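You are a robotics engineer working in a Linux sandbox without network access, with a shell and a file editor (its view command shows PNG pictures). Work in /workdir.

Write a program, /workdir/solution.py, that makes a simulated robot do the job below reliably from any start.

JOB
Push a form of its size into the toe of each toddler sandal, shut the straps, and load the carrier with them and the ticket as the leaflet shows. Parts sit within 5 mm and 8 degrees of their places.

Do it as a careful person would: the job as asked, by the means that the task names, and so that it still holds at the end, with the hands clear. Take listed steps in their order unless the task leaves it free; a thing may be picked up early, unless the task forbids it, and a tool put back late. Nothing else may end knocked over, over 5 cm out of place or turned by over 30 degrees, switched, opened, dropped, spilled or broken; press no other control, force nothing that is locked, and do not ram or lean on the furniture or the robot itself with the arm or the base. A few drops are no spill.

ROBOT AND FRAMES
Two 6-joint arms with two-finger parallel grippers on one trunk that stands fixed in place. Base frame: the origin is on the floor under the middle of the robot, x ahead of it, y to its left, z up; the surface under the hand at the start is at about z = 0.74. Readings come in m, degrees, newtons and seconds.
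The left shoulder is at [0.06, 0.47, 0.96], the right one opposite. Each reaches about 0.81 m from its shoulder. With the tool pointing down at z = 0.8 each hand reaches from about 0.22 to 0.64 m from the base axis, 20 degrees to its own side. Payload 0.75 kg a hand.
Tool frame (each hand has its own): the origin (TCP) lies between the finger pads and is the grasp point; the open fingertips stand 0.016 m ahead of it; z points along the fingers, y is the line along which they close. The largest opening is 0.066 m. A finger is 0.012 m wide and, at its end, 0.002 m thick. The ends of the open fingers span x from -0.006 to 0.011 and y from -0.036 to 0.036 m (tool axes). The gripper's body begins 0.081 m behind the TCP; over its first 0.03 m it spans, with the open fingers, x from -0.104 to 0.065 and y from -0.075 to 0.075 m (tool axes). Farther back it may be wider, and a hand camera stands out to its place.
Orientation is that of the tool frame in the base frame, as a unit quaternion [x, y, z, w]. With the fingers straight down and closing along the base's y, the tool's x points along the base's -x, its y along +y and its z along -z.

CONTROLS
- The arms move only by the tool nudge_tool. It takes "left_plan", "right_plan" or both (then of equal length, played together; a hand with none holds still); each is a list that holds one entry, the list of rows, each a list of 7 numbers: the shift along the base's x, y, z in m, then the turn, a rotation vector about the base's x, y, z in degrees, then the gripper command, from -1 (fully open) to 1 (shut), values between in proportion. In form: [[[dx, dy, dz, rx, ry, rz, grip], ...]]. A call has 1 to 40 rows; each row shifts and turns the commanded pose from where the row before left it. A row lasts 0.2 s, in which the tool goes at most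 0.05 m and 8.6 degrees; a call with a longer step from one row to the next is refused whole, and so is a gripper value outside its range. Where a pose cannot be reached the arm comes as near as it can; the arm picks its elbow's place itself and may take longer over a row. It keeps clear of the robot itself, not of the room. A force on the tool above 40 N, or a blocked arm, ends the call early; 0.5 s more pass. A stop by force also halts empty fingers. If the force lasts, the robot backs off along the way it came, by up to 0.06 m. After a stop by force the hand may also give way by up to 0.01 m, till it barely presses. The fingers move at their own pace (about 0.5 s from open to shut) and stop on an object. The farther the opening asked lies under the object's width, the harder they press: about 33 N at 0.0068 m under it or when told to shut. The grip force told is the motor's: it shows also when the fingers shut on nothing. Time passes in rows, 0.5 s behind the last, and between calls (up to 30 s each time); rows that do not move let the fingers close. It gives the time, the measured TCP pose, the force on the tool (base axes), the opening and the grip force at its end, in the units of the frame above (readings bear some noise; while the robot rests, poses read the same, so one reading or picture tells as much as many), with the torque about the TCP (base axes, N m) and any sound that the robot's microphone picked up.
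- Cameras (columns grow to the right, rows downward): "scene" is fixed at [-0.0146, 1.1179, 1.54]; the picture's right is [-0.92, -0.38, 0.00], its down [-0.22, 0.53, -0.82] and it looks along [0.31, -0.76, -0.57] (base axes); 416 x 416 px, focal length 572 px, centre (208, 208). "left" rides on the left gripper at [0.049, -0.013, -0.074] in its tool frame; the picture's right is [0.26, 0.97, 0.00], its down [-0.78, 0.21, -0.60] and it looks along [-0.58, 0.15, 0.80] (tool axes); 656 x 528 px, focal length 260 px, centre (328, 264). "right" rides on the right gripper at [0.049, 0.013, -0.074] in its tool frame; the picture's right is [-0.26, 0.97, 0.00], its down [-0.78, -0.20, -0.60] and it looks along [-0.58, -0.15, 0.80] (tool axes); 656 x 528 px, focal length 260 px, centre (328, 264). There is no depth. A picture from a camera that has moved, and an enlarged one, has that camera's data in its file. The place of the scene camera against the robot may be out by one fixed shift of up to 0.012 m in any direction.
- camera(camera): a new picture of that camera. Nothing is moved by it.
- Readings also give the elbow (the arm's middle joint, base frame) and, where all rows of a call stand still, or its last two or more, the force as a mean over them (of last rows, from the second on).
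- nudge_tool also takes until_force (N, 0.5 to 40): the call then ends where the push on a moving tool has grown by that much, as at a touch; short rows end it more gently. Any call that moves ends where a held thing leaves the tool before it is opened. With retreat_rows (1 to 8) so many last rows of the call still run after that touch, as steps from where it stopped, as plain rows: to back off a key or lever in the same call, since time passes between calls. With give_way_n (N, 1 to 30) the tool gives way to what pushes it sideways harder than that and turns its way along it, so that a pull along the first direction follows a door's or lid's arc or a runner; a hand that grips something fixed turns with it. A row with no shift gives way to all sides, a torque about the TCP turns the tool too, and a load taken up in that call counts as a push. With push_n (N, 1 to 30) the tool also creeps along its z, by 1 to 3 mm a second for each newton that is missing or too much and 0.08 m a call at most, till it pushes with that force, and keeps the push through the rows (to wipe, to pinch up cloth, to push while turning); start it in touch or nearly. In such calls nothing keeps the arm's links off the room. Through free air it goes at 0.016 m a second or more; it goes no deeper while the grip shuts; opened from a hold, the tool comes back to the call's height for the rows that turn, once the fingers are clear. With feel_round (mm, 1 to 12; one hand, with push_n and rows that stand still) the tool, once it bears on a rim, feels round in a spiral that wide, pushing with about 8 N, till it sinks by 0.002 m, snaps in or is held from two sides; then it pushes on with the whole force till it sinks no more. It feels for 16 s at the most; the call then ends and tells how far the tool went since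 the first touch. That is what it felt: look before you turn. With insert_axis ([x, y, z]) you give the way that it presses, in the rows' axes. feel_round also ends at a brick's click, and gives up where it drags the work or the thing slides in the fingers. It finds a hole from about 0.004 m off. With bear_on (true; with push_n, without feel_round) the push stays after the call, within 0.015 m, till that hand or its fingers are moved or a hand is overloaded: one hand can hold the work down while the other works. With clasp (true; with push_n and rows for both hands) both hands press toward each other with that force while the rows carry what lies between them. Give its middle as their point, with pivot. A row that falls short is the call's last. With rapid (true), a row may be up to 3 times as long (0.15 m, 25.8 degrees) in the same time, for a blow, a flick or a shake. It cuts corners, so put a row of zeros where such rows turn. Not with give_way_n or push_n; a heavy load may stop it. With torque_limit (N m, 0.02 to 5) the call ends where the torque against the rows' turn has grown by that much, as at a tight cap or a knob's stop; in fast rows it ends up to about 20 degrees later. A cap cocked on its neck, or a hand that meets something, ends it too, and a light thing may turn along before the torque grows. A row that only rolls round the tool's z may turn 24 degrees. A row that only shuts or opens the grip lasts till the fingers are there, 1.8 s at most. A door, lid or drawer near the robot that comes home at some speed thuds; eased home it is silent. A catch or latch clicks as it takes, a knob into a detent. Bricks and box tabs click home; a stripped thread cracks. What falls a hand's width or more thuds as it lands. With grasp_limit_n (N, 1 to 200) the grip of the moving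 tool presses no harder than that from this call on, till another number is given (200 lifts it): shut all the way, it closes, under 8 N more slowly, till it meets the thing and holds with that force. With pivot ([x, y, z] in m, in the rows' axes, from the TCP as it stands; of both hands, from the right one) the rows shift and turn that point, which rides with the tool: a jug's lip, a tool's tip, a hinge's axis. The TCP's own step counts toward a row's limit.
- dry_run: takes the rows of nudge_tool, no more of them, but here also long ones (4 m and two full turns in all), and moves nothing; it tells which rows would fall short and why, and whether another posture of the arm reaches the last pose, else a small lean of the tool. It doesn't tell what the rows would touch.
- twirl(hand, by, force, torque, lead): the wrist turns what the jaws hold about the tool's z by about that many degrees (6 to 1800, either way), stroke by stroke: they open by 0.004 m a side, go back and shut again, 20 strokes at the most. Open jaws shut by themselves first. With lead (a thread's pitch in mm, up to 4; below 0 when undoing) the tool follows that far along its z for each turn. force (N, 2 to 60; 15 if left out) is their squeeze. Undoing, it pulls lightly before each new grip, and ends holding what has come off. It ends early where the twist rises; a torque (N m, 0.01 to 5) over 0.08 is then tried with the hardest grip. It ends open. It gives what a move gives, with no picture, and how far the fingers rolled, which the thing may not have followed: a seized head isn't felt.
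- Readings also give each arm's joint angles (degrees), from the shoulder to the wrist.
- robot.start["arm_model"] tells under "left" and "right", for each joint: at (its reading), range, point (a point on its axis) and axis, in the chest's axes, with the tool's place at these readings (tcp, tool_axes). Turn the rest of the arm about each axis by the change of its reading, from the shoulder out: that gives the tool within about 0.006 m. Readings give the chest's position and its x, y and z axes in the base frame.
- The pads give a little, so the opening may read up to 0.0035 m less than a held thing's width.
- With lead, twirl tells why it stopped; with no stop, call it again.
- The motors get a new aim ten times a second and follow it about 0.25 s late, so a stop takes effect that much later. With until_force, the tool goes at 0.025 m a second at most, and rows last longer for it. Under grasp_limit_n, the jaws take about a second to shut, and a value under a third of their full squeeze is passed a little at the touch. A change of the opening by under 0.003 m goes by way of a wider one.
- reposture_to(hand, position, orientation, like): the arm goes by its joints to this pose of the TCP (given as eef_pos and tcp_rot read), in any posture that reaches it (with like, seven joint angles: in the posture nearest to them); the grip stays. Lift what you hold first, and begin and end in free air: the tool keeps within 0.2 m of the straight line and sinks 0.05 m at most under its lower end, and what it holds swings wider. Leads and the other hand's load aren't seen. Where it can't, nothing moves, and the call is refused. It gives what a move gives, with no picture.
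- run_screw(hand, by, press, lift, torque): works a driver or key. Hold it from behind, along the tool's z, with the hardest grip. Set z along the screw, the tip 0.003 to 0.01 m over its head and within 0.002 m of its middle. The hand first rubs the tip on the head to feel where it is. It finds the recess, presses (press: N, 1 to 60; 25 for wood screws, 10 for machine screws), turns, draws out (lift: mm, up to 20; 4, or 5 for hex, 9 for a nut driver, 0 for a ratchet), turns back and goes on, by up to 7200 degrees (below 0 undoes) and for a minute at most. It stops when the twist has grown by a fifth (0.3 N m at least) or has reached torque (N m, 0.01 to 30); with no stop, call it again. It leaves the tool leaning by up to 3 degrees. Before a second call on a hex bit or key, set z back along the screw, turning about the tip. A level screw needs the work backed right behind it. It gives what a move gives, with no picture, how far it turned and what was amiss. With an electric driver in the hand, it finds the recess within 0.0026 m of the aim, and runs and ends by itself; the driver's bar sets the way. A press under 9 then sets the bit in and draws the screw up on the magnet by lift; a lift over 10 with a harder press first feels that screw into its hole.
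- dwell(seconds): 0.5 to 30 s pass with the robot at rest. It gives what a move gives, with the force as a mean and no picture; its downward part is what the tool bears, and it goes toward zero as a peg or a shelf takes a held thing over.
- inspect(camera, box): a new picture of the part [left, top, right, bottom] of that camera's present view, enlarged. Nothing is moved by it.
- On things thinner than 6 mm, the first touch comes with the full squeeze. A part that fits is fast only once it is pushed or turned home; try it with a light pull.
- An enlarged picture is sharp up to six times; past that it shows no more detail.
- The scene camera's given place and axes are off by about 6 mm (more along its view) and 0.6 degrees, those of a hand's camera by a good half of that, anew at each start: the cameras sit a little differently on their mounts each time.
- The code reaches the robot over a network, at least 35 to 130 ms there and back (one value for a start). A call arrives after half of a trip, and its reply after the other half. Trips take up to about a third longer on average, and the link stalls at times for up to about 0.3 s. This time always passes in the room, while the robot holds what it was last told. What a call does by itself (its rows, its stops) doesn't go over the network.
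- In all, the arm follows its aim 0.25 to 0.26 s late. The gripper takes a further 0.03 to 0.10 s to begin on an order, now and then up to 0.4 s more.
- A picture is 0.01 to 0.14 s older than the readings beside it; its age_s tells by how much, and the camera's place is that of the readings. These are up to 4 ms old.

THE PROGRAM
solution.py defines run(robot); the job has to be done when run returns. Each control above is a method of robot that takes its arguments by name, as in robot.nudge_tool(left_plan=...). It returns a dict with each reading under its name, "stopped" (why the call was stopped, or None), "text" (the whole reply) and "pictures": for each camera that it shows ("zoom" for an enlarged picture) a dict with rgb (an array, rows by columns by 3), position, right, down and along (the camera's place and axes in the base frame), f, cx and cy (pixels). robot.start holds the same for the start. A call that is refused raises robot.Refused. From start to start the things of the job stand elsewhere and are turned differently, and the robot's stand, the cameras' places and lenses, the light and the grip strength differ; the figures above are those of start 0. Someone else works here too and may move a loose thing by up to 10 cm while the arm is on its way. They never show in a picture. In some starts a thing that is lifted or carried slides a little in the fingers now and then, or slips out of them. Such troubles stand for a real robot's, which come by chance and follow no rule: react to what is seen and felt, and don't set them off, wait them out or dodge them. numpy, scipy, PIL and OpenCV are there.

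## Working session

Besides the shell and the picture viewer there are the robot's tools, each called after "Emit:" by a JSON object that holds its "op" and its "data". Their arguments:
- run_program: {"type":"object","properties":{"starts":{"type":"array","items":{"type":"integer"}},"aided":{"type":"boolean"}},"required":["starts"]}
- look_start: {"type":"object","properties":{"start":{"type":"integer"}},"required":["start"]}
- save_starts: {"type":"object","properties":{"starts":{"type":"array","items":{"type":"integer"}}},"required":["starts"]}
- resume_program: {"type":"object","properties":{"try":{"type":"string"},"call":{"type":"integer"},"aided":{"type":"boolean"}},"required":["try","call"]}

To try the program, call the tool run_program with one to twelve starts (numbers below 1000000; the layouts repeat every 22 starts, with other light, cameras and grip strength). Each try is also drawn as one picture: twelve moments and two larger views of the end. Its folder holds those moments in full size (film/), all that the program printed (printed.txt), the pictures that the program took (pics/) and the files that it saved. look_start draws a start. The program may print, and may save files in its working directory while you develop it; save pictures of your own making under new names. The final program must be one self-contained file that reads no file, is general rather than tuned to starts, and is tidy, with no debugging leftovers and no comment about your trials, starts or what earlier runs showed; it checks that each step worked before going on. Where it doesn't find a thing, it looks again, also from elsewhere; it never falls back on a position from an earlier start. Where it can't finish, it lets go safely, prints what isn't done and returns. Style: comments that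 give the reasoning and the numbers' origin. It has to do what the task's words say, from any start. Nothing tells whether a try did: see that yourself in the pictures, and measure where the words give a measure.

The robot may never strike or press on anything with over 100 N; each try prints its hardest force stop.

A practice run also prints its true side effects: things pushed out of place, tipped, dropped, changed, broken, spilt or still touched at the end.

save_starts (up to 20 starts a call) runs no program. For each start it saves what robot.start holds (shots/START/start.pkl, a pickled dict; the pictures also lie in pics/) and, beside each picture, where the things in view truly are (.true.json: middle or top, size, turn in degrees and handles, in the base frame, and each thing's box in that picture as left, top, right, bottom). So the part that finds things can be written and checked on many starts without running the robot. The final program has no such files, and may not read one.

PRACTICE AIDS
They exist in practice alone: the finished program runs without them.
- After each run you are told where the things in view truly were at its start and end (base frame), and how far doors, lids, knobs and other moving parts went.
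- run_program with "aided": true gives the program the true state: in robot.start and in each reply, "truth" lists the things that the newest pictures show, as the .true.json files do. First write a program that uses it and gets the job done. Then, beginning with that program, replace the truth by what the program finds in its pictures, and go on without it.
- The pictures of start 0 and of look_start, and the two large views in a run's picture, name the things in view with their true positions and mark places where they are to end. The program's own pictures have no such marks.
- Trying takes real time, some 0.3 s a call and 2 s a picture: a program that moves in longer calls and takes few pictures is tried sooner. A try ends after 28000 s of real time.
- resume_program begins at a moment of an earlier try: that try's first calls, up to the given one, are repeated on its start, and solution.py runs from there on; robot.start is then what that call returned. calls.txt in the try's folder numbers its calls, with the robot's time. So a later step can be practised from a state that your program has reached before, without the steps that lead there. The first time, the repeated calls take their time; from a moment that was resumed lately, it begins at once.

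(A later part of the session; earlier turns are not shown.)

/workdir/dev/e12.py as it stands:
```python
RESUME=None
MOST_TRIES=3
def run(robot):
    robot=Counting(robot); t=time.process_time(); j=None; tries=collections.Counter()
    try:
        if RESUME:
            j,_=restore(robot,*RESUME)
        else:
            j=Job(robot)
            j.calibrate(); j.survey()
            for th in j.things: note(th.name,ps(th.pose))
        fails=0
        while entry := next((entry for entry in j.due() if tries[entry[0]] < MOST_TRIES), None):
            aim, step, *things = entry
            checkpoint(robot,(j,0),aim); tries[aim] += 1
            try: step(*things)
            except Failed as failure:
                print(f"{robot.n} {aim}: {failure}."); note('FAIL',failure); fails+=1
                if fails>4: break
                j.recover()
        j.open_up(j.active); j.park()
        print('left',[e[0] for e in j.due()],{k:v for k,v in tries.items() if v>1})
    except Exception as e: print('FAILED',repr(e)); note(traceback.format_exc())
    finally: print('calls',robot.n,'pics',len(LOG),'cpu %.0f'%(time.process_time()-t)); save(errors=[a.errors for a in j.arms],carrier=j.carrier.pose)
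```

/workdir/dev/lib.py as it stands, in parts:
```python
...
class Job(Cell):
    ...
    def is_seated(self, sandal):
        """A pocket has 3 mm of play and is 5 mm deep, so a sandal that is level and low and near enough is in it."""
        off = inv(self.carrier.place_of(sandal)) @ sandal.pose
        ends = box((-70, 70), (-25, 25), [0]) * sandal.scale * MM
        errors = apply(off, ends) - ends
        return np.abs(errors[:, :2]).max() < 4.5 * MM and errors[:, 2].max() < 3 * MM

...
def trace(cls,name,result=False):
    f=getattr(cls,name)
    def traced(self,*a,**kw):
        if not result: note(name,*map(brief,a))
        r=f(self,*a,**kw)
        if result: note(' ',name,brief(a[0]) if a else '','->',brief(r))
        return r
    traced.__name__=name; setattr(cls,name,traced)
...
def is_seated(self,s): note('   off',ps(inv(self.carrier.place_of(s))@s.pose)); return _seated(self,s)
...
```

Emit:
{"op": "run_program", "data": {"starts": [0,1,2,3,4,5], "aided": true}}

```text
start 0: the program ran to its end; ended at 1029 s after 319 calls; force stops 0; side effects: none; picture: runs/034_start0/film.png
truly, at the start (base frame, m): sandal carrier middle [0.554, 0.085, 0.754], turned -90.0 degrees; pink left toddler sandal middle [0.39, -0.281, 0.77], turned -10.0 degrees; large toe form middle [0.307, 0.271, 0.757], turned 121.0 degrees; pink right toddler sandal middle [0.514, 0.456, 0.77], turned -176.0 degrees; large toe form middle [0.349, -0.017, 0.757], turned 155.0 degrees; yellow left toddler sandal middle [0.562, -0.236, 0.767], turned 8.0 degrees; small toe form middle [0.358, 0.087, 0.756], turned 38.0 degrees; yellow right toddler sandal middle [0.353, 0.456, 0.767], turned 149.0 degrees; small toe form middle [0.346, -0.131, 0.756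], turned 69.0 degrees; lot ticket middle [0.741, -0.185, 0.785], turned -58.0 degrees; pink left toddler sandal strap middle [0.455, -0.278, 0.797], turned to 95.1 degrees (shut 0.0, open 125.0); yellow right toddler sandal strap middle [0.394, 0.415, 0.79], turned to 95.1 degrees (shut 0.0, open 125.0); yellow left toddler sandal strap middle [0.616, -0.214, 0.791], turned to 95.0 degrees (shut 0.0, open 125.0); pink right toddler sandal strap middle [0.578, 0.446, 0.796], turned to 95.1 degrees (shut 0.0, open 125.0)
truly, at the end (base frame, m): sandal carrier middle [0.556, 0.104, 0.754], turned -91.0 degrees; pink left toddler sandal middle [0.531, 0.305, 0.783], turned -87.0 degrees; large toe form middle [0.507, 0.308, 0.776], turned 102.0 degrees; pink right toddler sandal middle [0.538, 0.148, 0.778], turned -91.0 degrees; large toe form middle [0.383, 0.02, 0.749], turned 31.0 degrees; yellow left toddler sandal middle [0.562, -0.236, 0.767], turned 8.0 degrees; small toe form middle [0.353, 0.094, 0.756], turned 36.0 degrees; yellow right toddler sandal middle [0.353, 0.456, 0.767], turned 149.0 degrees; small toe form middle [0.346, -0.131, 0.756], turned 69.0 degrees; lot ticket middle [0.741, -0.185, 0.785], turned -58.0 degrees; yellow right toddler sandal strap middle [0.394, 0.415, 0.79], turned to 95.1 degrees (shut 0.0, open 125.0)
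truly, parts that move: pink left toddler sandal strap turns from 0 (shut) to 125 (open) degrees: 95.1 at the start, 95.1 to 125 on the way, 125 at the end; yellow right toddler sandal strap turns from 0 (shut) to 125 (open) degrees: 95.1 at the start, 95.1 to 95.1 on the way, 95.1 at the end; yellow left toddler sandal strap turns from 0 (shut) to 125 (open) degrees: 95 at the start, 95 to 95 on the way, 95 at the end; pink right toddler sandal strap turns from 0 (shut) to 125 (open) degrees: 95.1 at the start, -0 to 95.3 on the way, -0 at the end
129 put a form into the sandal 24 L: the left arm was stopped: stopped in row 16 (left hand): the held thing left the tool; the commanded pose is now the measured one.
157 put a form into the sandal 24 L: the left arm was stopped: stopped in row 39 (left hand): the held thing left the tool; the commanded pose is now the measured one.
198 put a form into the sandal 24 L: the left arm was stopped: stopped in row 15 (left hand): the held thing left the tool; the commanded pose is now the measured one.
236 seat the sandal 24 R: something is in the way of the left hand.
317 put a form into the sandal 24 R: no hand can bring the form 24 to its place.
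left ['put a form into the sandal 24 L', 'put a form into the sandal 24 R', 'seat the sandal 21 L', 'seat the sandal 21 R', 'put the ticket into its holder'] {'seat the sandal 24 L': 2, 'put a form into the sandal 24 L': 3, 'seat the sandal 24 R': 3}
calls 319 pics 85 cpu 83

start 1: the program ran to its end; ended at 1861 s after 629 calls; force stops 0; side effects: none; picture: runs/034_start1/film.png
truly, at the start (base frame, m): sandal carrier middle [0.585, 0.023, 0.754], turned -87.0 degrees; pink left toddler sandal middle [0.402, -0.355, 0.77], turned 178.0 degrees; large toe form middle [0.403, 0.188, 0.757], turned -93.0 degrees; pink right toddler sandal middle [0.556, 0.408, 0.77], turned 1.0 degrees; large toe form middle [0.385, -0.057, 0.757], turned 81.0 degrees; yellow left toddler sandal middle [0.63, -0.315, 0.767], turned -8.0 degrees; small toe form middle [0.345, 0.065, 0.756], turned -115.0 degrees; yellow right toddler sandal middle [0.363, 0.376, 0.767], turned -111.0 degrees; small toe form middle [0.4, -0.165, 0.756], turned 86.0 degrees; lot ticket middle [0.737, -0.292, 0.785], turned -85.0 degrees; pink left toddler sandal strap middle [0.338, -0.368, 0.797], turned to 95.1 degrees (shut 0.0, open 125.0); yellow right toddler sandal strap middle [0.396, 0.424, 0.79], turned to 95.1 degrees (shut 0.0, open 125.0); pink right toddler sandal strap middle [0.493, 0.422, 0.796], turned to 95.1 degrees (shut 0.0, open 125.0)
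truly, at the end (base frame, m): sandal carrier middle [0.586, 0.001, 0.754], turned -90.0 degrees; pink left toddler sandal middle [0.569, 0.16, 0.778], turned -92.0 degrees; large toe form middle [0.614, 0.159, 0.779], turned -83.0 degrees; pink right toddler sandal middle [0.569, 0.047, 0.778], turned -91.0 degrees; large toe form middle [0.614, 0.047, 0.779], turned -91.0 degrees; yellow left toddler sandal middle [0.561, -0.056, 0.775], turned -91.0 degrees; small toe form middle [0.603, -0.058, 0.775], turned -94.0 degrees; yellow right toddler sandal middle [0.561, -0.156, 0.775], turned -90.0 degrees; small toe form middle [0.603, -0.155, 0.775], turned -87.0 degrees; lot ticket middle [0.676, -0.106, 0.79], turned -90.0 degrees; yellow left toddler sandal strap middle [0.575, -0.054, 0.79], turned to -0.0 degrees (shut 0.0, open 125.0); yellow right toddler sandal strap middle [0.575, -0.158, 0.79], turned to -0.0 degrees (shut 0.0, open 125.0); pink right toddler sandal strap middle [0.584, 0.045, 0.795], turned to -0.0 degrees (shut 0.0, open 125.0)
truly, parts that move: pink left toddler sandal strap turns from 0 (shut) to 125 (open) degrees: 95.1 at the start, -0 to 96.6 on the way, -0 at the end; yellow right toddler sandal strap turns from 0 (shut) to 125 (open) degrees: 95.1 at the start, -0 to 95.9 on the way, -0 at the end; pink right toddler sandal strap turns from 0 (shut) to 125 (open) degrees: 95.1 at the start, -0 to 96.4 on the way, -0 at the end; yellow left toddler sandal strap turns from 0 (shut) to 125 (open) degrees: 95 at the start, -0 to 96.6 on the way, -0 at the end
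428 put a form into the sandal 21 R: something is in the way of the right hand.
543 put the ticket into its holder: the ticket does not stand in its holder.
564 put the ticket into its holder: the ticket stand is not where it was.
599 put the ticket into its holder: the ticket stand is not where it was.
FAILED Failed('the carrier is not where it was')
calls 629 pics 133 cpu 99

start 2: the program ran to its end; ended at 1279 s after 437 calls; force stops 0; side effects: none; picture: runs/034_start2/film.png
truly, at the start (base frame, m): sandal carrier middle [0.542, -0.053, 0.754], turned -85.0 degrees; pink left toddler sandal middle [0.431, -0.451, 0.77], turned 155.0 degrees; large toe form middle [0.343, 0.112, 0.757], turned -10.0 degrees; pink right toddler sandal middle [0.493, 0.367, 0.77], turned 19.0 degrees; large toe form middle [0.32, -0.16, 0.757], turned -83.0 degrees; yellow left toddler sandal middle [0.573, -0.482, 0.767], turned 169.0 degrees; small toe form middle [0.316, -0.049, 0.756], turned 147.0 degrees; yellow right toddler sandal middle [0.337, 0.32, 0.767], turned -171.0 degrees; small toe form middle [0.324, -0.27, 0.756], turned 150.0 degrees; lot ticket middle [0.676, -0.394, 0.785], turned -67.0 degrees; pink left toddler sandal strap middle [0.367, -0.438, 0.797], turned to 95.1 degrees (shut 0.0, open 125.0); yellow left toddler sandal strap middle [0.515, -0.485, 0.791], turned to 95.1 degrees (shut 0.0, open 125.0); yellow right toddler sandal strap middle [0.395, 0.316, 0.79], turned to 95.1 degrees (shut 0.0, open 125.0); pink right toddler sandal strap middle [0.428, 0.361, 0.796], turned to 95.1 degrees (shut 0.0, open 125.0); ticket stand middle [0.676, -0.394, 0.752], turned -67.0 degrees
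truly, at the end (base frame, m): sandal carrier middle [0.544, -0.053, 0.754], turned -86.0 degrees; pink left toddler sandal middle [0.516, 0.103, 0.778], turned -85.0 degrees; large toe form middle [0.563, 0.105, 0.779], turned -85.0 degrees; pink right toddler sandal middle [0.522, -0.008, 0.778], turned -85.0 degrees; large toe form middle [0.569, -0.002, 0.779], turned -84.0 degrees; yellow left toddler sandal middle [0.524, -0.113, 0.775], turned -86.0 degrees; small toe form middle [0.514, -0.116, 0.779], turned -92.0 degrees; yellow right toddler sandal middle [0.337, 0.32, 0.767], turned -171.0 degrees; lot ticket middle [0.676, -0.394, 0.785], turned -67.0 degrees; yellow right toddler sandal strap middle [0.395, 0.316, 0.79], turned to 95.1 degrees (shut 0.0, open 125.0)
truly, parts that move: pink left toddler sandal strap turns from 0 (shut) to 125 (open) degrees: 95.1 at the start, -0 to 98 on the way, -0 at the end; yellow left toddler sandal strap turns from 0 (shut) to 125 (open) degrees: 95.1 at the start, 95.1 to 95.4 on the way, 95.4 at the end; yellow right toddler sandal strap turns from 0 (shut) to 125 (open) degrees: 95.1 at the start, 95.1 to 95.1 on the way, 95.1 at the end; pink right toddler sandal strap turns from 0 (shut) to 125 (open) degrees: 95.1 at the start, -0 to 96.8 on the way, -0 at the end
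116 put a form into the sandal 24 L: something is in the way of the left hand.
205 seat the sandal 24 R: something is in the way of the left hand.
363 put a form into the sandal 21 L: the form 21 is not between the fingers.
391 put a form into the sandal 21 L: the form 21 is not between the fingers.
433 put a form into the sandal 21 L: the form 21 is not between the fingers.
left ['put a form into the sandal 21 L', 'seat the sandal 21 R', 'put the ticket into its holder'] {'put a form into the sandal 24 L': 2, 'seat the sandal 24 R': 3, 'put a form into the sandal 21 L': 3}
calls 437 pics 95 cpu 61

start 3: the program ran to its end; ended at 822 s after 219 calls; force stops 0; side effects: none; picture: runs/034_start3/film.png
truly, at the start (base frame, m): sandal carrier middle [0.525, 0.01, 0.754], turned 93.0 degrees; pink left toddler sandal middle [0.432, -0.472, 0.77], turned -176.0 degrees; large toe form middle [0.308, 0.138, 0.757], turned -2.0 degrees; pink right toddler sandal middle [0.573, 0.38, 0.77], turned 162.0 degrees; large toe form middle [0.338, -0.156, 0.757], turned 137.0 degrees; yellow left toddler sandal middle [0.579, -0.378, 0.767], turned 0.0 degrees; small toe form middle [0.346, 0.009, 0.756], turned -51.0 degrees; yellow right toddler sandal middle [0.352, 0.333, 0.767], turned -102.0 degrees; small toe form middle [0.42, -0.294, 0.756], turned 173.0 degrees; lot ticket middle [0.667, -0.333, 0.785], turned -85.0 degrees; yellow right toddler sandal strap middle [0.377, 0.385, 0.79], turned to 95.1 degrees (shut 0.0, open 125.0); pink left toddler sandal strap middle [0.37, -0.491, 0.797], turned to 95.1 degrees (shut 0.0, open 125.0); yellow left toddler sandal strap middle [0.636, -0.364, 0.791], turned to 95.0 degrees (shut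 0.0, open 125.0); pink right toddler sandal strap middle [0.629, 0.345, 0.796], turned to 95.1 degrees (shut 0.0, open 125.0)
truly, at the end (base frame, m): sandal carrier middle [0.53, -0.014, 0.754], turned 93.0 degrees; pink left toddler sandal middle [0.561, -0.211, 0.783], turned 94.0 degrees; large toe form middle [0.308, 0.138, 0.757], turned -2.0 degrees; pink right toddler sandal middle [0.548, -0.039, 0.783], turned 93.0 degrees; large toe form middle [0.338, -0.156, 0.757], turned 137.0 degrees; yellow left toddler sandal middle [0.579, -0.378, 0.767], turned 0.0 degrees; small toe form middle [0.346, 0.009, 0.756], turned -51.0 degrees; yellow right toddler sandal middle [0.352, 0.333, 0.767], turned -102.0 degrees; small toe form middle [0.42, -0.294, 0.756], turned 173.0 degrees; lot ticket middle [0.667, -0.333, 0.785], turned -85.0 degrees; yellow right toddler sandal strap middle [0.377, 0.385, 0.79], turned to 95.1 degrees (shut 0.0, open 125.0)
truly, parts that move: yellow right toddler sandal strap turns from 0 (shut) to 125 (open) degrees: 95.1 at the start, 95.1 to 95.1 on the way, 95.1 at the end; pink left toddler sandal strap turns from 0 (shut) to 125 (open) degrees: 95.1 at the start, 95.1 to 125 on the way, 125 at the end; yellow left toddler sandal strap turns from 0 (shut) to 125 (open) degrees: 95 at the start, 95 to 95 on the way, 95 at the end; pink right toddler sandal strap turns from 0 (shut) to 125 (open) degrees: 95.1 at the start, 46.1 to 95.6 on the way, 50.9 at the end
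92 put a form into the sandal 24 L: no hand can bring the form 24 to its place.
122 put a form into the sandal 24 L: no hand can bring the form 24 to its place.
136 put a form into the sandal 24 L: no hand can bring the form 24 to its place.
187 seat the sandal 24 R: no hand can bring the sandal 24 R to its place.
217 seat the sandal 24 R: no hand can bring the sandal 24 R to its place.
left ['put a form into the sandal 24 L', 'seat the sandal 24 R', 'seat the sandal 21 L', 'seat the sandal 21 R', 'put the ticket into its holder'] {'put a form into the sandal 24 L': 3, 'seat the sandal 24 R': 3}
calls 219 pics 74 cpu 69

start 4: the program ran to its end; ended at 1906 s after 664 calls; force stops 0; side effects: none; picture: runs/034_start4/film.png
truly, at the start (base frame, m): sandal carrier middle [0.584, 0.013, 0.754], turned -98.0 degrees; pink left toddler sandal middle [0.424, -0.366, 0.77], turned -9.0 degrees; large toe form middle [0.389, 0.192, 0.757], turned 19.0 degrees; pink right toddler sandal middle [0.668, 0.358, 0.77], turned 152.0 degrees; large toe form middle [0.358, -0.082, 0.757], turned 40.0 degrees; yellow left toddler sandal middle [0.618, -0.413, 0.767], turned -164.0 degrees; small toe form middle [0.352, 0.091, 0.756], turned 176.0 degrees; yellow right toddler sandal middle [0.465, 0.413, 0.767], turned -15.0 degrees; small toe form middle [0.384, -0.194, 0.756], turned -100.0 degrees; lot ticket middle [0.782, -0.31, 0.785], turned -62.0 degrees; pink left toddler sandal strap middle [0.489, -0.36, 0.797], turned to 95.1 degrees (shut 0.0, open 125.0); yellow right toddler sandal strap middle [0.414, 0.441, 0.79], turned to 95.1 degrees (shut 0.0, open 125.0)
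truly, at the end (base frame, m): sandal carrier middle [0.581, -0.035, 0.754], turned -98.0 degrees; pink left toddler sandal middle [0.585, 0.123, 0.778], turned -97.0 degrees; large toe form middle [0.63, 0.115, 0.779], turned -95.0 degrees; pink right toddler sandal middle [0.57, 0.011, 0.778], turned -97.0 degrees; large toe form middle [0.617, 0.01, 0.779], turned -103.0 degrees; yellow left toddler sandal middle [0.548, -0.089, 0.775], turned -98.0 degrees; yellow right toddler sandal middle [0.535, -0.188, 0.775], turned -98.0 degrees; small toe form middle [0.575, -0.194, 0.775], turned -102.0 degrees; lot ticket middle [0.655, -0.155, 0.79], turned -98.0 degrees; pink left toddler sandal strap middle [0.6, 0.124, 0.795], turned to -0.0 degrees (shut 0.0, open 125.0)
truly, parts that move: pink left toddler sandal strap turns from 0 (shut) to 125 (open) degrees: 95.1 at the start, -0 to 97 on the way, -0 at the end; yellow right toddler sandal strap turns from 0 (shut) to 125 (open) degrees: 95.1 at the start, -0 to 95.6 on the way, -0 at the end; yellow left toddler sandal strap turns from 0 (shut) to 125 (open) degrees: 95.1 at the start, -0 to 96.2 on the way, -0 at the end; pink right toddler sandal strap turns from 0 (shut) to 125 (open) degrees: 95.1 at the start, -0 to 96.1 on the way, -0 at the end
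200 put a form into the sandal 24 R: something is in the way of the right hand.
579 put the ticket into its holder: no hand can bring the ticket to its holder.
620 put the ticket into its holder: the ticket does not stand in its holder.
650 put the ticket into its holder: the ticket is not to be seen.
FAILED Failed('the carrier is not where it was')
calls 664 pics 137 cpu 86

start 5: the program ran to its end; ended at 1650 s after 572 calls; force stops 0; side effects: none; picture: runs/034_start5/film.png
truly, at the start (base frame, m): sandal carrier middle [0.584, 0.02, 0.754], turned -97.0 degrees; pink left toddler sandal middle [0.416, -0.379, 0.77], turned 7.0 degrees; large toe form middle [0.318, 0.185, 0.757], turned -48.0 degrees; pink right toddler sandal middle [0.635, 0.368, 0.77], turned 139.0 degrees; large toe form middle [0.386, -0.069, 0.757], turned 34.0 degrees; yellow left toddler sandal middle [0.661, -0.445, 0.767], turned -115.0 degrees; small toe form middle [0.365, 0.062, 0.756], turned 133.0 degrees; yellow right toddler sandal middle [0.441, 0.355, 0.767], turned -136.0 degrees; small toe form middle [0.368, -0.215, 0.756], turned -143.0 degrees; lot ticket middle [0.575, -0.313, 0.785], turned -121.0 degrees; pink left toddler sandal strap middle [0.477, -0.356, 0.797], turned to 95.1 degrees (shut 0.0, open 125.0); ticket stand middle [0.575, -0.313, 0.752], turned -121.0 degrees; yellow right toddler sandal strap middle [0.492, 0.384, 0.79], turned to 95.1 degrees (shut 0.0, open 125.0); pink right toddler sandal strap middle [0.673, 0.315, 0.796], turned to 95.1 degrees (shut 0.0, open 125.0)
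truly, at the end (base frame, m): sandal carrier middle [0.595, 0.091, 0.754], turned -98.0 degrees; pink left toddler sandal middle [0.599, 0.251, 0.778], turned -99.0 degrees; large toe form middle [0.645, 0.24, 0.779], turned -97.0 degrees; pink right toddler sandal middle [0.583, 0.139, 0.778], turned -97.0 degrees; large toe form middle [0.628, 0.134, 0.779], turned -96.0 degrees; yellow left toddler sandal middle [0.563, 0.039, 0.775], turned -100.0 degrees; small toe form middle [0.603, 0.033, 0.775], turned -87.0 degrees; yellow right toddler sandal middle [0.549, -0.061, 0.775], turned -98.0 degrees; lot ticket middle [0.575, -0.313, 0.785], turned -121.0 degrees
truly, parts that move: pink left toddler sandal strap turns from 0 (shut) to 125 (open) degrees: 95.1 at the start, -0 to 96.4 on the way, -0 at the end; yellow right toddler sandal strap turns from 0 (shut) to 125 (open) degrees: 95.1 at the start, -0 to 96 on the way, -0 at the end; pink right toddler sandal strap turns from 0 (shut) to 125 (open) degrees: 95.1 at the start, -0 to 96.5 on the way, -0 at the end; yellow left toddler sandal strap turns from 0 (shut) to 125 (open) degrees: 95.1 at the start, -0 to 96.6 on the way, -0 at the end
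513 put the ticket into its holder: no hand can bring the ticket to its holder.
535 put the ticket into its holder: no hand can bring the ticket to its holder.
556 put the ticket into its holder: no hand can bring the ticket to its holder.
left ['seat the sandal 21 R', 'put the ticket into its holder'] {'seat the sandal 21 R': 3, 'put the ticket into its holder': 3}
calls 572 pics 120 cpu 65
```

```bash
cd /workdir; cat > tr.sh <<'EOF'
#!/bin/bash
# tr.sh RUN [from-call] [to-call]
awk -v n=${2:-0} -v m=${3:-99999} -F/ '$1+0>=n && $1+0<=m' /workdir/runs/$1/trace.txt | sed -n '/^ *[0-9]*\/ *-\?[0-9]* /p' | grep -vE "grip 0.00|push_carrier None|survey$|recover$|lag (open_up|park|survey|sight_form|examine|pick<fetch|let_go|move<pick|calibrate|first)|track_carrier<(examine|survey) carrier d .-?0\.. -?0|is_seated.*True" | cut -c1-150 | sed -e 's/ | / /g; s/-0\.0\b/0/g; s/\b0\.0\b/0/g; s/ p0 r0//; s/ p-\?0\.0 r-\?0\.0//; s/  */ /g; s/CHECKPOINT [0-9]*/##/' | uniq
EOF
./tr.sh 034_start0 52 240 | grep -v "## " | head -90
```

```text
 52/ 17 carrier (553.8 85.2 740.0 y-0.3 p0.0 r0)
 52/ 17 ticket stand (740.9 -184.6 740.0 y32.3.0)
 52/ 17 ticket (740.9 -184.6 747.5 y32.3.0)
 52/ 17 sandal 24 L (391.6 -276.0 740.0 y79.3)
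 52/ 17 sandal 24 R (513.8 449.8 740.0 y-85.0.0)
 52/ 17 sandal 21 L (561.9 -230.1 740.0 y98.4)
 52/ 17 sandal 21 R (348.6 450.9 740.0 y-121.7)
 52/ 17 form 24 (306.1 271.4 740.0 y-149.0)
 52/ 17 form 24 (349.6 -16.4 740.0 y-115.5)
 52/ 17 form 21 (346.4 -130.7 740.0 y160.1)
 52/ 17 form 21 (358.0 85.0 740.0 y126.1 p0.0 r0)
 52/ 17 seat sandal 24 L
 52/ 17 pick right sandal 24 L (-46.3 -30.7 45.1 y165.0 p20.0 r180.0)
 54/ 18 sight pick sandal 24 L d (0.8 -0.7 0 y0.2) score 1.45 1.45
 60/ 18 put_down right (490.8 50.4 752.0 y30.0)
 62/ 18 lag put_down<fetch [ 0.8 -1.2 -3. ] [-0.1 0.1 0.1] op 0.0037
 63/ 19 fit sight_held<put_down sandal 24 L d (-3.6 0.3 -1.4 y0.5 p2.6 r0.6) share 0.87 len 0.37
 64/ 19 lag put_down<fetch [ 1.2 -2.2 -2.3] [-0.1 0.1 0. ] op 0.0037
 67/ 19 lag put_down<fetch [-2.2 0.3 3.4] [-0.1 0. 0.1] op 0.0037
 69/ 19 pick left sandal 24 L (-46.3 30.7 45.1 y-165.0 p20.0 r-180.0)
 74/ 20 sight pick sandal 24 L d (-1.8 3.3 0 y1.4.0) score 1.43 1.39
 82/ 20 put_down left (542.6 242.8 747.0 y-0.3 p0.0 r0)
 84/ 21 fit sight_held<put_down sandal 24 L d (-0.3 -0.5 0.4 y-1.5 p-0.2 r0.4) share 0.66 len 0.42
 88/ 21 lag put_down<seat [0.3 0.4 2.2] [-0.1 -0.1 0.4] op 0.0037
 97/ 23 sight examine sandal 24 L d (0.6 0.8 2.5 y1.3 p-0.2 r0.8) score 1.56 1.56
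 97/ 23 strap 96 [96.8]
 97/ 23 off (-0.3 1.4 2.5 y1.3 p-0.2 r0.8)
 97/ 23 is_seated sandal 24 L -> False
 97/ 23 seat sandal 24 L
 97/ 23 pick left sandal 24 L (-46.3 30.7 45.1 y-165.0 p20.0 r-180.0)
 99/ 24 sight pick sandal 24 L d (-1.2 0.8 0 y0.5 p0.0 r0) score 1.41 1.41
 105/ 24 put_down left (543.4 242.2 747.0 y-0.3)
 107/ 25 fit sight_held<put_down sandal 24 L d (1.0 -1.1 -0.2 y-1.3 p-0.1 r0) share 0.71 len 0.41
 109/ 25 lag put_down<seat [ 0.7 -0.4 3.9] [-0.1 -0.4 -0. ] op 0.0038
 118/ 27 sight examine sandal 24 L d (1.1 -0.7 2.3 y0.5 p-0.1 r0.2) score 1.55 1.55
 118/ 27 strap 100 [98.0]
 118/ 27 off (0.8 -0.8 2.3 y0.5 p-0.1 r0.2)
 118/ 27 insert_form sandal 24 L
 118/ 27 pick left form 24 (-3.5 0 19.9 y180.0 p25.0 r180.0)
 121/ 28 sight pick form 24 d (-1.5 0.4 0 y-0.1 p0.0 r0) score 1.05 1.07
 126/ 28 grip 0.048
 127/ 28 grip 0.048
 128/ 29 fit sight_held<insert_form form 24 d (-0.3 0.3 -1.8 y-2.3 p0.7 r1.0) share 0.64 len 0.25
 129/ 29 STOP stopped in row 16 (left hand): the held thing left the tool; the commanded pose is now the measured one
 129/ 29 FAIL the left arm was stopped: stopped in row 16 (left hand): the held thing left the tool; the commanded pose is now the measured one
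 129/ 29 grip 0.0365
 145/ 35 insert_form sandal 24 L
 145/ 35 pick left form 24 (-3.5 0 19.9 y180.0 p25.0 r180.0)
 148/ 36 sight pick form 24 d (-2.0 0.4 0 y1.0) score 1.17 1.17
 154/ 36 grip 0.0486
 155/ 36 grip 0.0486
 156/ 37 fit sight_held<insert_form form 24 d (-0.7 -0.3 -2.1 y-2.0 p0.8 r0.5) share 0.84 len 0.25
 157/ 37 STOP stopped in row 39 (left hand): the held thing left the tool; the commanded pose is now the measured one
 157/ 37 FAIL the left arm was stopped: stopped in row 39 (left hand): the held thing left the tool; the commanded pose is now the measured one
 157/ 37 grip 0.0402
 189/ 49 insert_form sandal 24 L
 189/ 49 pick left form 24 (-3.5 0 19.9 y180.0 p25.0 r180.0)
 191/ 50 sight pick form 24 d (-1.5 0.1 0 y-1.9) score 1.11 1.08
 195/ 50 grip 0.0482
 196/ 50 grip 0.0482
 197/ 51 fit sight_held<insert_form form 24 d (-0.8 2.0 -1.9 y-2.3 p1.3 r2.9) share 0.68 len 0.26
 198/ 51 SOUND heard: thud
 198/ 51 STOP stopped in row 15 (left hand): the held thing left the tool; the commanded pose is now the measured one
 198/ 51 FAIL the left arm was stopped: stopped in row 15 (left hand): the held thing left the tool; the commanded pose is now the measured one
 198/ 51 grip 0.0367
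 229/ 63 seat sandal 24 R
 229/ 63 pick left sandal 24 R (-46.3 30.7 45.1 y-165.0 p20.0 r-180.0)
 232/ 64 sight pick sandal 24 R d (0.8 1.3 0 y0.4) score 1.17 1.17
 236/ 64 FAIL something is in the way of the left hand
```

View /workdir/runs/034_start0/film.png

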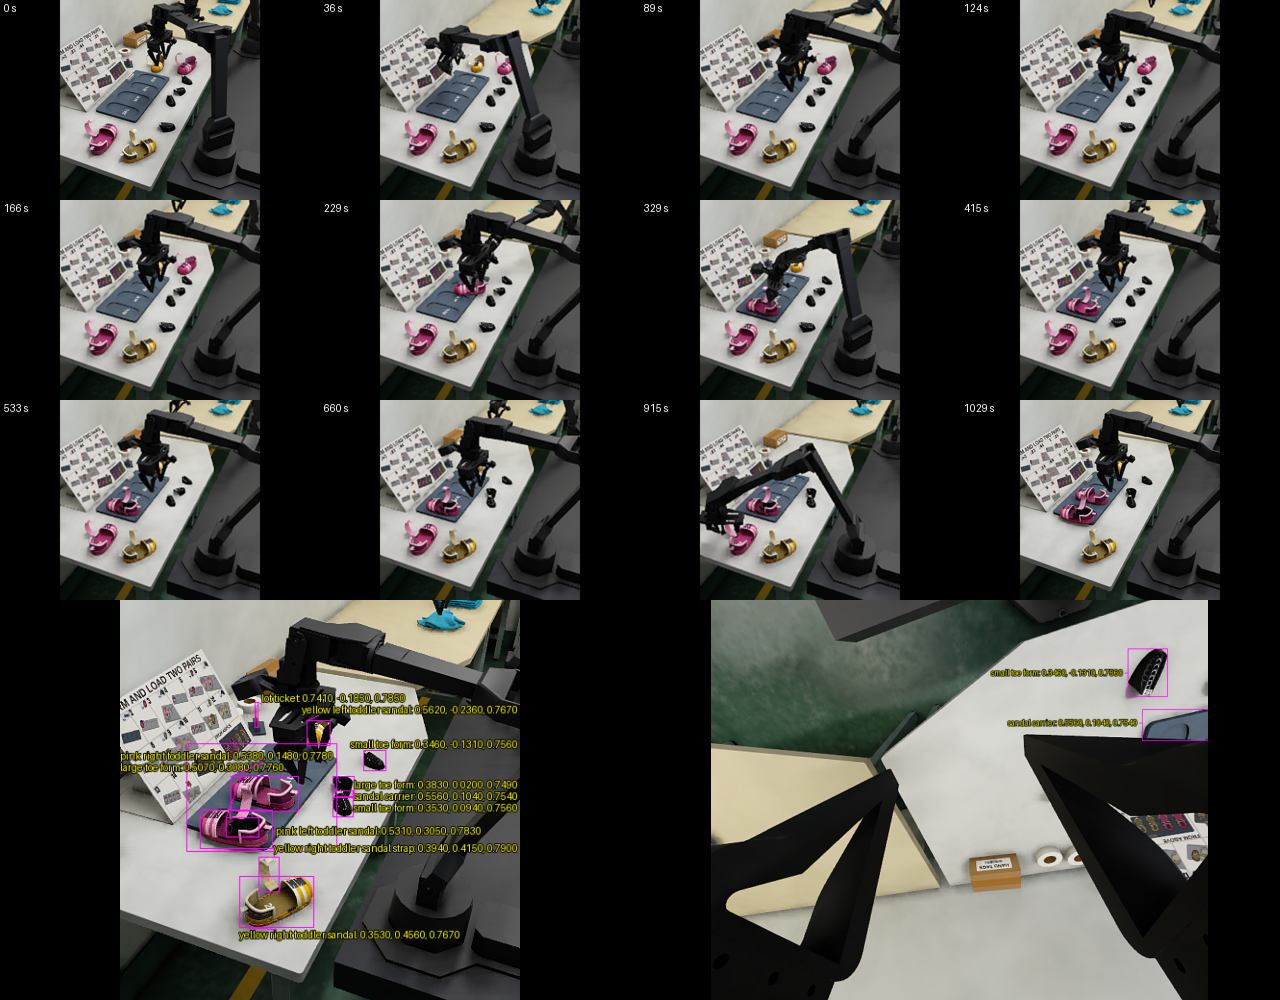

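```bash
cd /workdir && ls && wc -l src/*.py dev/devlib.py dev/e12.py && cat src/p1*.py src/p2*.py
```

```text
__pycache__
chk.py
dev
mk.sh
mont.py
pics
runs
shots
solution.py
src
start0
tab.py
tmp
tr.sh
   137 src/p1_geometry.py
   242 src/p2_arm.py
   188 src/p3_view.py
   100 src/p4_shapes.py
   152 src/p5_fit.py
   374 src/p6_things.py
   355 src/p7_plan.py
   196 src/p8_cell.py
   364 src/p9_job.py
   123 dev/devlib.py
    24 dev/e12.py
  2255 total
import collections
import contextlib
import copy
import functools
import itertools

import cv2
import numpy as np
from scipy.interpolate import CubicSpline
from scipy.optimize import least_squares, linear_sum_assignment
from scipy.spatial import ConvexHull
from scipy.spatial.transform import Rotation

DEG = np.pi / 180
MM = 0.001
TABLE = 0.74


class Failed(Exception):
    """A step did not work out; the message says which."""


# ---------------------------------------------------------------- geometry

def rot(axis, angle):
    """Rotation about the x (0), y (1) or z (2) axis."""
    c, s = np.cos(angle), np.sin(angle)
    i, j = (axis + 1) % 3, (axis + 2) % 3
    R = np.eye(3)
    R[i, i], R[i, j], R[j, i], R[j, j] = c, -s, s, c
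    return R


def exp_rot(vector):
    return cv2.Rodrigues(np.asarray(vector, float))[0]


def log_rot(R):
    return Rotation.from_matrix(R).as_rotvec()


def frame(position=(0, 0, 0), R=np.eye(3)):
    T = np.eye(4)
    T[:3, :3], T[:3, 3] = R, position
    return T


def small_motion(x):
    """Pose from a shift and a rotation vector."""
    return frame(x[:3], exp_rot(x[3:6]))


def flat(x, y, yaw, z=TABLE):
    """Pose of a thing that stands level."""
    return frame((x, y, z), rot(2, yaw))


HALF_TURN = frame(R=rot(2, np.pi))


def inv(T):
    return frame(-T[:3, 3] @ T[:3, :3], T[:3, :3].T)


def apply(T, points):
    return np.asarray(points) @ T[:3, :3].T + T[:3, 3]


def shifted(T, shift):
    """The pose moved along the base's axes."""
    return frame(shift) @ T


def raised(T, height):
    return shifted(T, (0, 0, height))


def backed(T, distance):
    """The tool's pose drawn back along its fingers."""
    return T @ frame((0, 0, -distance))


def mm(*values):
    return np.array(values, float) * MM


def yaw_of(T):
    return np.arctan2(T[1, 0], T[0, 0])


def tilt_of(T):
    return np.arccos(np.clip(T[2, 2], -1, 1))


def wrap(angle):
    return (angle + np.pi) % (2 * np.pi) - np.pi


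def gap(A, B):
    """Distance and angle between two poses."""
    cosine = (np.sum(A[:3, :3] * B[:3, :3]) - 1) / 2
    return np.linalg.norm(A[:3, 3] - B[:3, 3]), np.arccos(np.clip(cosine, -1, 1))


def difference(A, B):
    """Shift and rotation vector from B to A, in the base's axes."""
    return np.r_[A[:3, 3] - B[:3, 3], log_rot(A[:3, :3] @ B[:3, :3].T)]


def between(A, B, share):
    turn = log_rot(B[:3, :3] @ A[:3, :3].T)
    return frame(A[:3, 3] + share * (B[:3, 3] - A[:3, 3]), exp_rot(share * turn) @ A[:3, :3])


def unit(v):
    return v / np.maximum(np.linalg.norm(v, axis=-1, keepdims=True), 1e-12)


def pointing(heading, lean=0.0, side=0.0):
    """Tool orientation: fingers down, closing across `heading`, which is the way the hand's camera faces.

    The fingertips are then swung by `lean` toward the heading and by `side` to the left of it.
    """
    return rot(2, heading) @ rot(0, side) @ rot(1, np.pi - lean)


def resample(points, step, closed=True):
    """Evenly spaced points along a polyline."""
    line = np.vstack([points, points[:1]]) if closed else np.asarray(points)
    length = np.r_[0, np.cumsum(np.linalg.norm(np.diff(line, axis=0), axis=1))]
    at = np.linspace(0, length[-1], max(int(length[-1] / step), 2) + 1)
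    at = at[:-1] if closed else at
    return np.stack([np.interp(at, length, column) for column in line.T], axis=1)


def at_height(points, z):
    return np.c_[points[:, :2], np.broadcast_to(z, len(points))]


# ---------------------------------------------------------------- the arms

# Link sizes, worked out from robot.start["arm_model"]; the upper arm is cranked.
UPPER_ARM, CRANK, FOREARM, HAND = 0.30585, 11.23 * DEG, 0.3, 0.1997
JOINTS = [0, 1, 3, 4, 5, 6]         # the third of the seven readings is a dummy
# Working range of the joints: some degrees inside their stops, and away from the straight
# elbow and the straight wrist, where small steps of the tool need large ones of the joints.
JOINT_LOW = np.array([-120, -60, 22, -150, 10, -168]) * DEG
JOINT_HIGH = np.array([120, 68, 145, 150, 120, 168]) * DEG
# Expected size of the errors that calibration solves for, in the order of Arm.errors:
# joint zeros, camera shift and turn on its mount, shift and tilt of the arm's foot.
ERROR_SIZES = np.r_[np.array([1.5, 1.5, 1.5, 4, 2, 2]) * DEG, [4 * MM] * 3, [0.4 * DEG] * 3,
                    [5 * MM] * 3, [0.4 * DEG] * 2]
# The joints are soft: they sag under the arm's weight (per N m) and stick inside a band
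# (at no load, and per N m). Measured by stepping each joint to and fro in free air.
SAG = np.array([0, 0.17, 0.095, 0.65, 0.35, 0]) * DEG
STICK = np.array([0.2, 0.6, 0.57, 0.1, 0.22, 0.28]) * DEG
STICK_PER_LOAD = np.array([0, 0.085, 0, 0, 0, 0]) * DEG
SCATTER = np.repeat([0.8 * MM, 0.2 * DEG], 3)       # of the tool's pose, when all that is made up for
ROW_SHIFT, ROW_TURN = 0.049, 8.4 * DEG      # just inside what one row may do
FULL_OPENING = 0.066


class Arm:
    """One arm: calibrated kinematics, and moves that make up for sag and friction.

    Poses are true tool poses in the table's frame; joint angles are as the motors read them.
    """

    def __init__(self, robot, name):
        self.robot, self.name, self.reply = robot, name, robot.start
        self.side = 1 if name == "left" else -1
        model = robot.start["arm_model"][name]
        self.shoulder = np.add(robot.start["chest position"], model["point"][1])
        self.errors = np.zeros(len(ERROR_SIZES))
        self.joints = np.array(model["at"])[JOINTS] * DEG
        self.mount = inv(self.ideal_pose(self.joints)) @ stated_camera_pose(robot.start["pictures"][name])
        self.wanted = self.joints.copy()
        self.command = self.ideal_pose(self.joints - SAG * self.weight_torques(self.joints))
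        self.slack = np.zeros(6)            # the side of its friction band that each joint is on, -1 to 1
        self.stick = STICK.copy()
        # Covariance of the errors of the two things that are learnt on the way: command and stick.
        self.doubt = np.diag(np.r_[5 * SCATTER, [0.1 * DEG] * 6] ** 2)
        self.grip = -1.0
        self.clicks = 0                     # heard during this arm's moves
        self.whites = []                    # the table's colour in this hand's pictures

    # -- kinematics

    def links(self, q):
        """Elbow, wrist and the orientations of shoulder, forearm, wrist and tool."""
        s = -self.side
        turret = rot(2, s * q[0])
        elbow = self.shoulder + UPPER_ARM * turret @ rot(1, q[1] + CRANK)[:, 2]
        forearm = turret @ rot(1, q[1] + q[2]) @ rot(2, s * q[3])
        tool = forearm @ rot(1, q[4]) @ rot(2, s * q[5])
        return elbow, elbow + FOREARM * forearm[:, 2], turret, forearm, tool

    def ideal_pose(self, q):
        _, wrist, _, _, tool = self.links(q)
        return frame(wrist + HAND * tool[:, 2], tool)

    def ideal_joints(self, T):
        """Inverse of ideal_pose with the elbow up, for a pose or an array of them; NaN when out of reach."""
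        s = -self.side
        x, y, z = np.moveaxis(T[..., :3, 3] - HAND * T[..., :3, 2] - self.shoulder, -1, 0)
        cosine = (x * x + y * y + z * z - UPPER_ARM ** 2 - FOREARM ** 2) / (2 * UPPER_ARM * FOREARM)
        bend, azimuth = np.arccos(np.where(np.abs(cosine) <= 1, cosine, np.nan)), np.arctan2(y, x)
        upper = np.arctan2(np.hypot(x, y), z) - np.arctan2(FOREARM * np.sin(bend), UPPER_ARM + FOREARM * cosine)
        ca, sa, cp, sp = np.cos(azimuth), np.sin(azimuth), np.cos(upper + bend), np.sin(upper + bend)
        forearm = np.array([[ca * cp, sa * cp, -sp], [-sa, ca, 0 * ca], [ca * sp, sa * sp, cp]])
        M = np.einsum("ij...,...jk->ik...", forearm, T[..., :3, :3])
        return np.stack([s * azimuth, upper - CRANK, bend + CRANK, s * np.arctan2(M[1, 2], M[0, 2]),
                         np.arccos(np.clip(M[2, 2], -1, 1)), s * np.arctan2(M[2, 1], -M[2, 0])], axis=-1)

    def foot(self, errors):
        tilt = exp_rot([errors[15], errors[16], 0])
        return frame(self.shoulder + errors[12:15] - tilt @ self.shoulder, tilt)

    def tool_pose(self, q, errors=None):
        errors = self.errors if errors is None else errors
        return self.foot(errors) @ self.ideal_pose(q + errors[:6])

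    def camera_mount(self, errors=None):
        errors = self.errors if errors is None else errors
        return frame(self.mount[:3, 3] + errors[6:9], exp_rot(errors[9:12]) @ self.mount[:3, :3])

    def camera_pose(self, q, errors=None):
        return self.tool_pose(q, errors) @ self.camera_mount(errors)

    def solve(self, poses):
        """Joint readings that put the tool at the poses."""
        return self.ideal_joints(inv(self.foot(self.errors)) @ poses) - self.errors[:6]

    def margin(self, poses):
        """How far the joints are inside their working range at the poses; negative outside it."""
        q = self.solve(poses)
        return np.nan_to_num(np.minimum(q - JOINT_LOW, JOINT_HIGH - q).min(axis=-1), nan=-1.0)

    def weight_torques(self, q):
        """Gravity's torque on each joint, from rough link masses (the scale is absorbed in SAG)."""
        elbow, wrist, turret, forearm, tool = self.links(q)
        hand = (0.9, wrist + tool @ (-0.01, 0, 0.09))
        lower = (0.75, elbow + 0.6 * (wrist - elbow))
        upper = (0.8, self.shoulder + 0.7 * (elbow - self.shoulder))

        def about(axis, point, *loads):
            lever = sum(mass * (centre - point) for mass, centre in loads)
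            return 9.81 * (axis[1] * lever[0] - axis[0] * lever[1])

        return np.array([0, about(turret[:, 1], self.shoulder, upper, lower, hand),
                         about(turret[:, 1], elbow, lower, hand), about(-self.side * forearm[:, 2], wrist, hand),
                         about(forearm[:, 1], wrist, hand), 0])

    # -- readings

    @property
    def pose(self):
        return self.tool_pose(self.joints)

    @property
    def goal(self):
        """Where the last move was meant to end."""
        return self.tool_pose(self.wanted)

    @property
    def opening(self):
        return self.reply[self.name + "_opening"]

    def take_reading(self, reply):
        self.reply = reply
        self.clicks += any("heard" in line and "click" in line for line in reply["text"].splitlines())
        coarse = np.array(reply[self.name + "_joint angles"])[JOINTS] * DEG
        # The position is told more finely than the joint angles, so the angles are worked back from it.
        q = self.ideal_joints(frame(reply[self.name + "_eef_pos"], self.ideal_pose(coarse)[:3, :3]))
        self.joints = q if np.abs(q - coarse).max() < 1 * DEG else coarse

    # -- moves

    def send(self, commands, **options):
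        """Play commanded poses, one a row, split where a row would be too long."""
        rows, last = [], self.command
        for T in commands:
            shift, turn = T[:3, 3] - last[:3, 3], log_rot(T[:3, :3] @ last[:3, :3].T)
            parts = int(max(np.linalg.norm(shift) / ROW_SHIFT, np.linalg.norm(turn) / ROW_TURN)) + 1
            rows += [[*(shift / parts).tolist(), *(turn / parts / DEG).tolist(), self.grip]] * parts
            last = T
        self.command = last
        for first in range(0, len(rows), 40):
            reply = self.robot.nudge_tool(**{self.name + "_plan": [rows[first:first + 40]]}, **options)
            self.take_reading(reply)
            if reply["stopped"]:
                self.rebase()
                raise Failed(f"the {self.name} arm was stopped: {reply['stopped']}")

    def rebase(self):
        """After a stop the robot holds about the pose that it reads; the next free move tells how nearly."""
        self.command = self.ideal_pose(self.joints)
        self.wanted, self.slack = self.joints.copy(), np.zeros(6)
        self.doubt[:6, :6] += np.diag((15 * SCATTER) ** 2)

    def lead(self, q):
        """The joint command that brings the joints to q: ahead by the sag and by the friction band."""
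        load = self.weight_torques(q)
        return q - SAG * load + self.slack * (self.stick + STICK_PER_LOAD * np.abs(load))

    def follow(self, path, free=True, band=1.0):
        """Run through joint angles, one set a row. In free air the lag that is left over is learnt."""
        commands, last = [], self.joints
        for q in path:
            self.slack = np.clip(self.slack + (q - last) / (0.04 * DEG), -band, band)
            commands.append(self.ideal_pose(self.lead(q)))
            last = q
        self.wanted = last
        self.send(commands + commands[-1:])
        if free:
            self.learn()

    def learn(self):
        """One step of a Kalman filter on the tool's miss, which errors of command and stick add up to."""
        wanted = self.ideal_pose(self.wanted)
        per_joint = [difference(self.ideal_pose(self.wanted + 1e-4 * step), wanted) / 1e-4 for step in np.eye(6)]
        slopes = np.c_[np.eye(6), -np.transpose(per_joint) * self.slack]
        self.doubt[:6, :6] += np.diag((0.5 * SCATTER) ** 2)
        spread = slopes @ self.doubt @ slopes.T + np.diag(SCATTER ** 2)
        miss = difference(self.ideal_pose(self.joints), wanted)
        # A miss of over three standard deviations is likelier a touch, so it counts the less the larger it is.
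        spread *= max(miss @ np.linalg.solve(spread, miss) / 9, 1)
        gain = self.doubt @ slopes.T @ np.linalg.inv(spread)
        x = gain @ miss
        self.command = frame(self.command[:3, 3] + x[:3], exp_rot(x[3:6]) @ self.command[:3, :3])
        self.stick += x[6:]
        self.doubt -= gain @ slopes @ self.doubt

    def settle(self, tolerance):
        """Close in on the goal until the tool is within the tolerance; its height counts half."""
        last = np.zeros(3)
        for _ in range(4):
            miss = difference(self.pose, self.goal)
            if np.linalg.norm(miss * (1, 1, 0.5, 0.05, 0.05, 0.1)) < tolerance:
                break
            # In free air no miss is this large, or stays: pushing on would lean on something.
            if np.linalg.norm(miss[:3]) > 0.008 or miss[:3] @ last > 0.0037 ** 2:
                raise Failed(f"something is in the way of the {self.name} hand")
            self.follow([self.wanted], band=0.75)       # a joint that is led across its whole band overshoots
            last = miss[:3]

    def straight_path(self, last, poses, step):
        rows = []
        for T in poses:
            distance, angle = gap(last, T)
            count = int(max(distance / step, angle / min(8 * step, 7 * DEG))) + 1
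            rows += [between(last, T, (k + 1) / count) for k in range(count)]
            last = T
        if self.margin(rows).min() < -2 * DEG:
            raise Failed(f"the {self.name} arm cannot reach along its way")
        return list(self.solve(rows))

    def move(self, *poses, step=0.02, tolerance=None, free=True):
        """Straight lines through the poses, `step` metres a row."""
        self.follow(self.straight_path(self.goal, poses, step), free)
        if tolerance:
            self.settle(tolerance)

    def joint_path(self, start, end, step=0.035):
        """Joint angles blended from start to end, easing in and out."""
        swing = np.abs(end - start)
        count = int(max(swing @ (0.6, 0.6, 0.4, 0.15, 0.2, 0) / step, np.linalg.norm(swing[2:]) / (6.5 * DEG))) + 3
        speeds = np.minimum(np.minimum(np.arange(count), np.arange(count)[::-1]) + 1, 3)
        return [start + share * (end - start) for share in np.cumsum(speeds) / speeds.sum()]

    def swing(self, T):
        """By the joints to T; only for poses high above the table."""
        if self.margin(T) < 0:
            raise Failed(f"the {self.name} arm cannot reach its lookout")
        self.follow(self.joint_path(self.wanted, self.solve(T)))

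    def set_opening(self, opening, **options):
        self.grip = float(np.clip(1 - 2 * opening / FULL_OPENING, -1, 1))
        self.send([self.command] * 3, **options)
```

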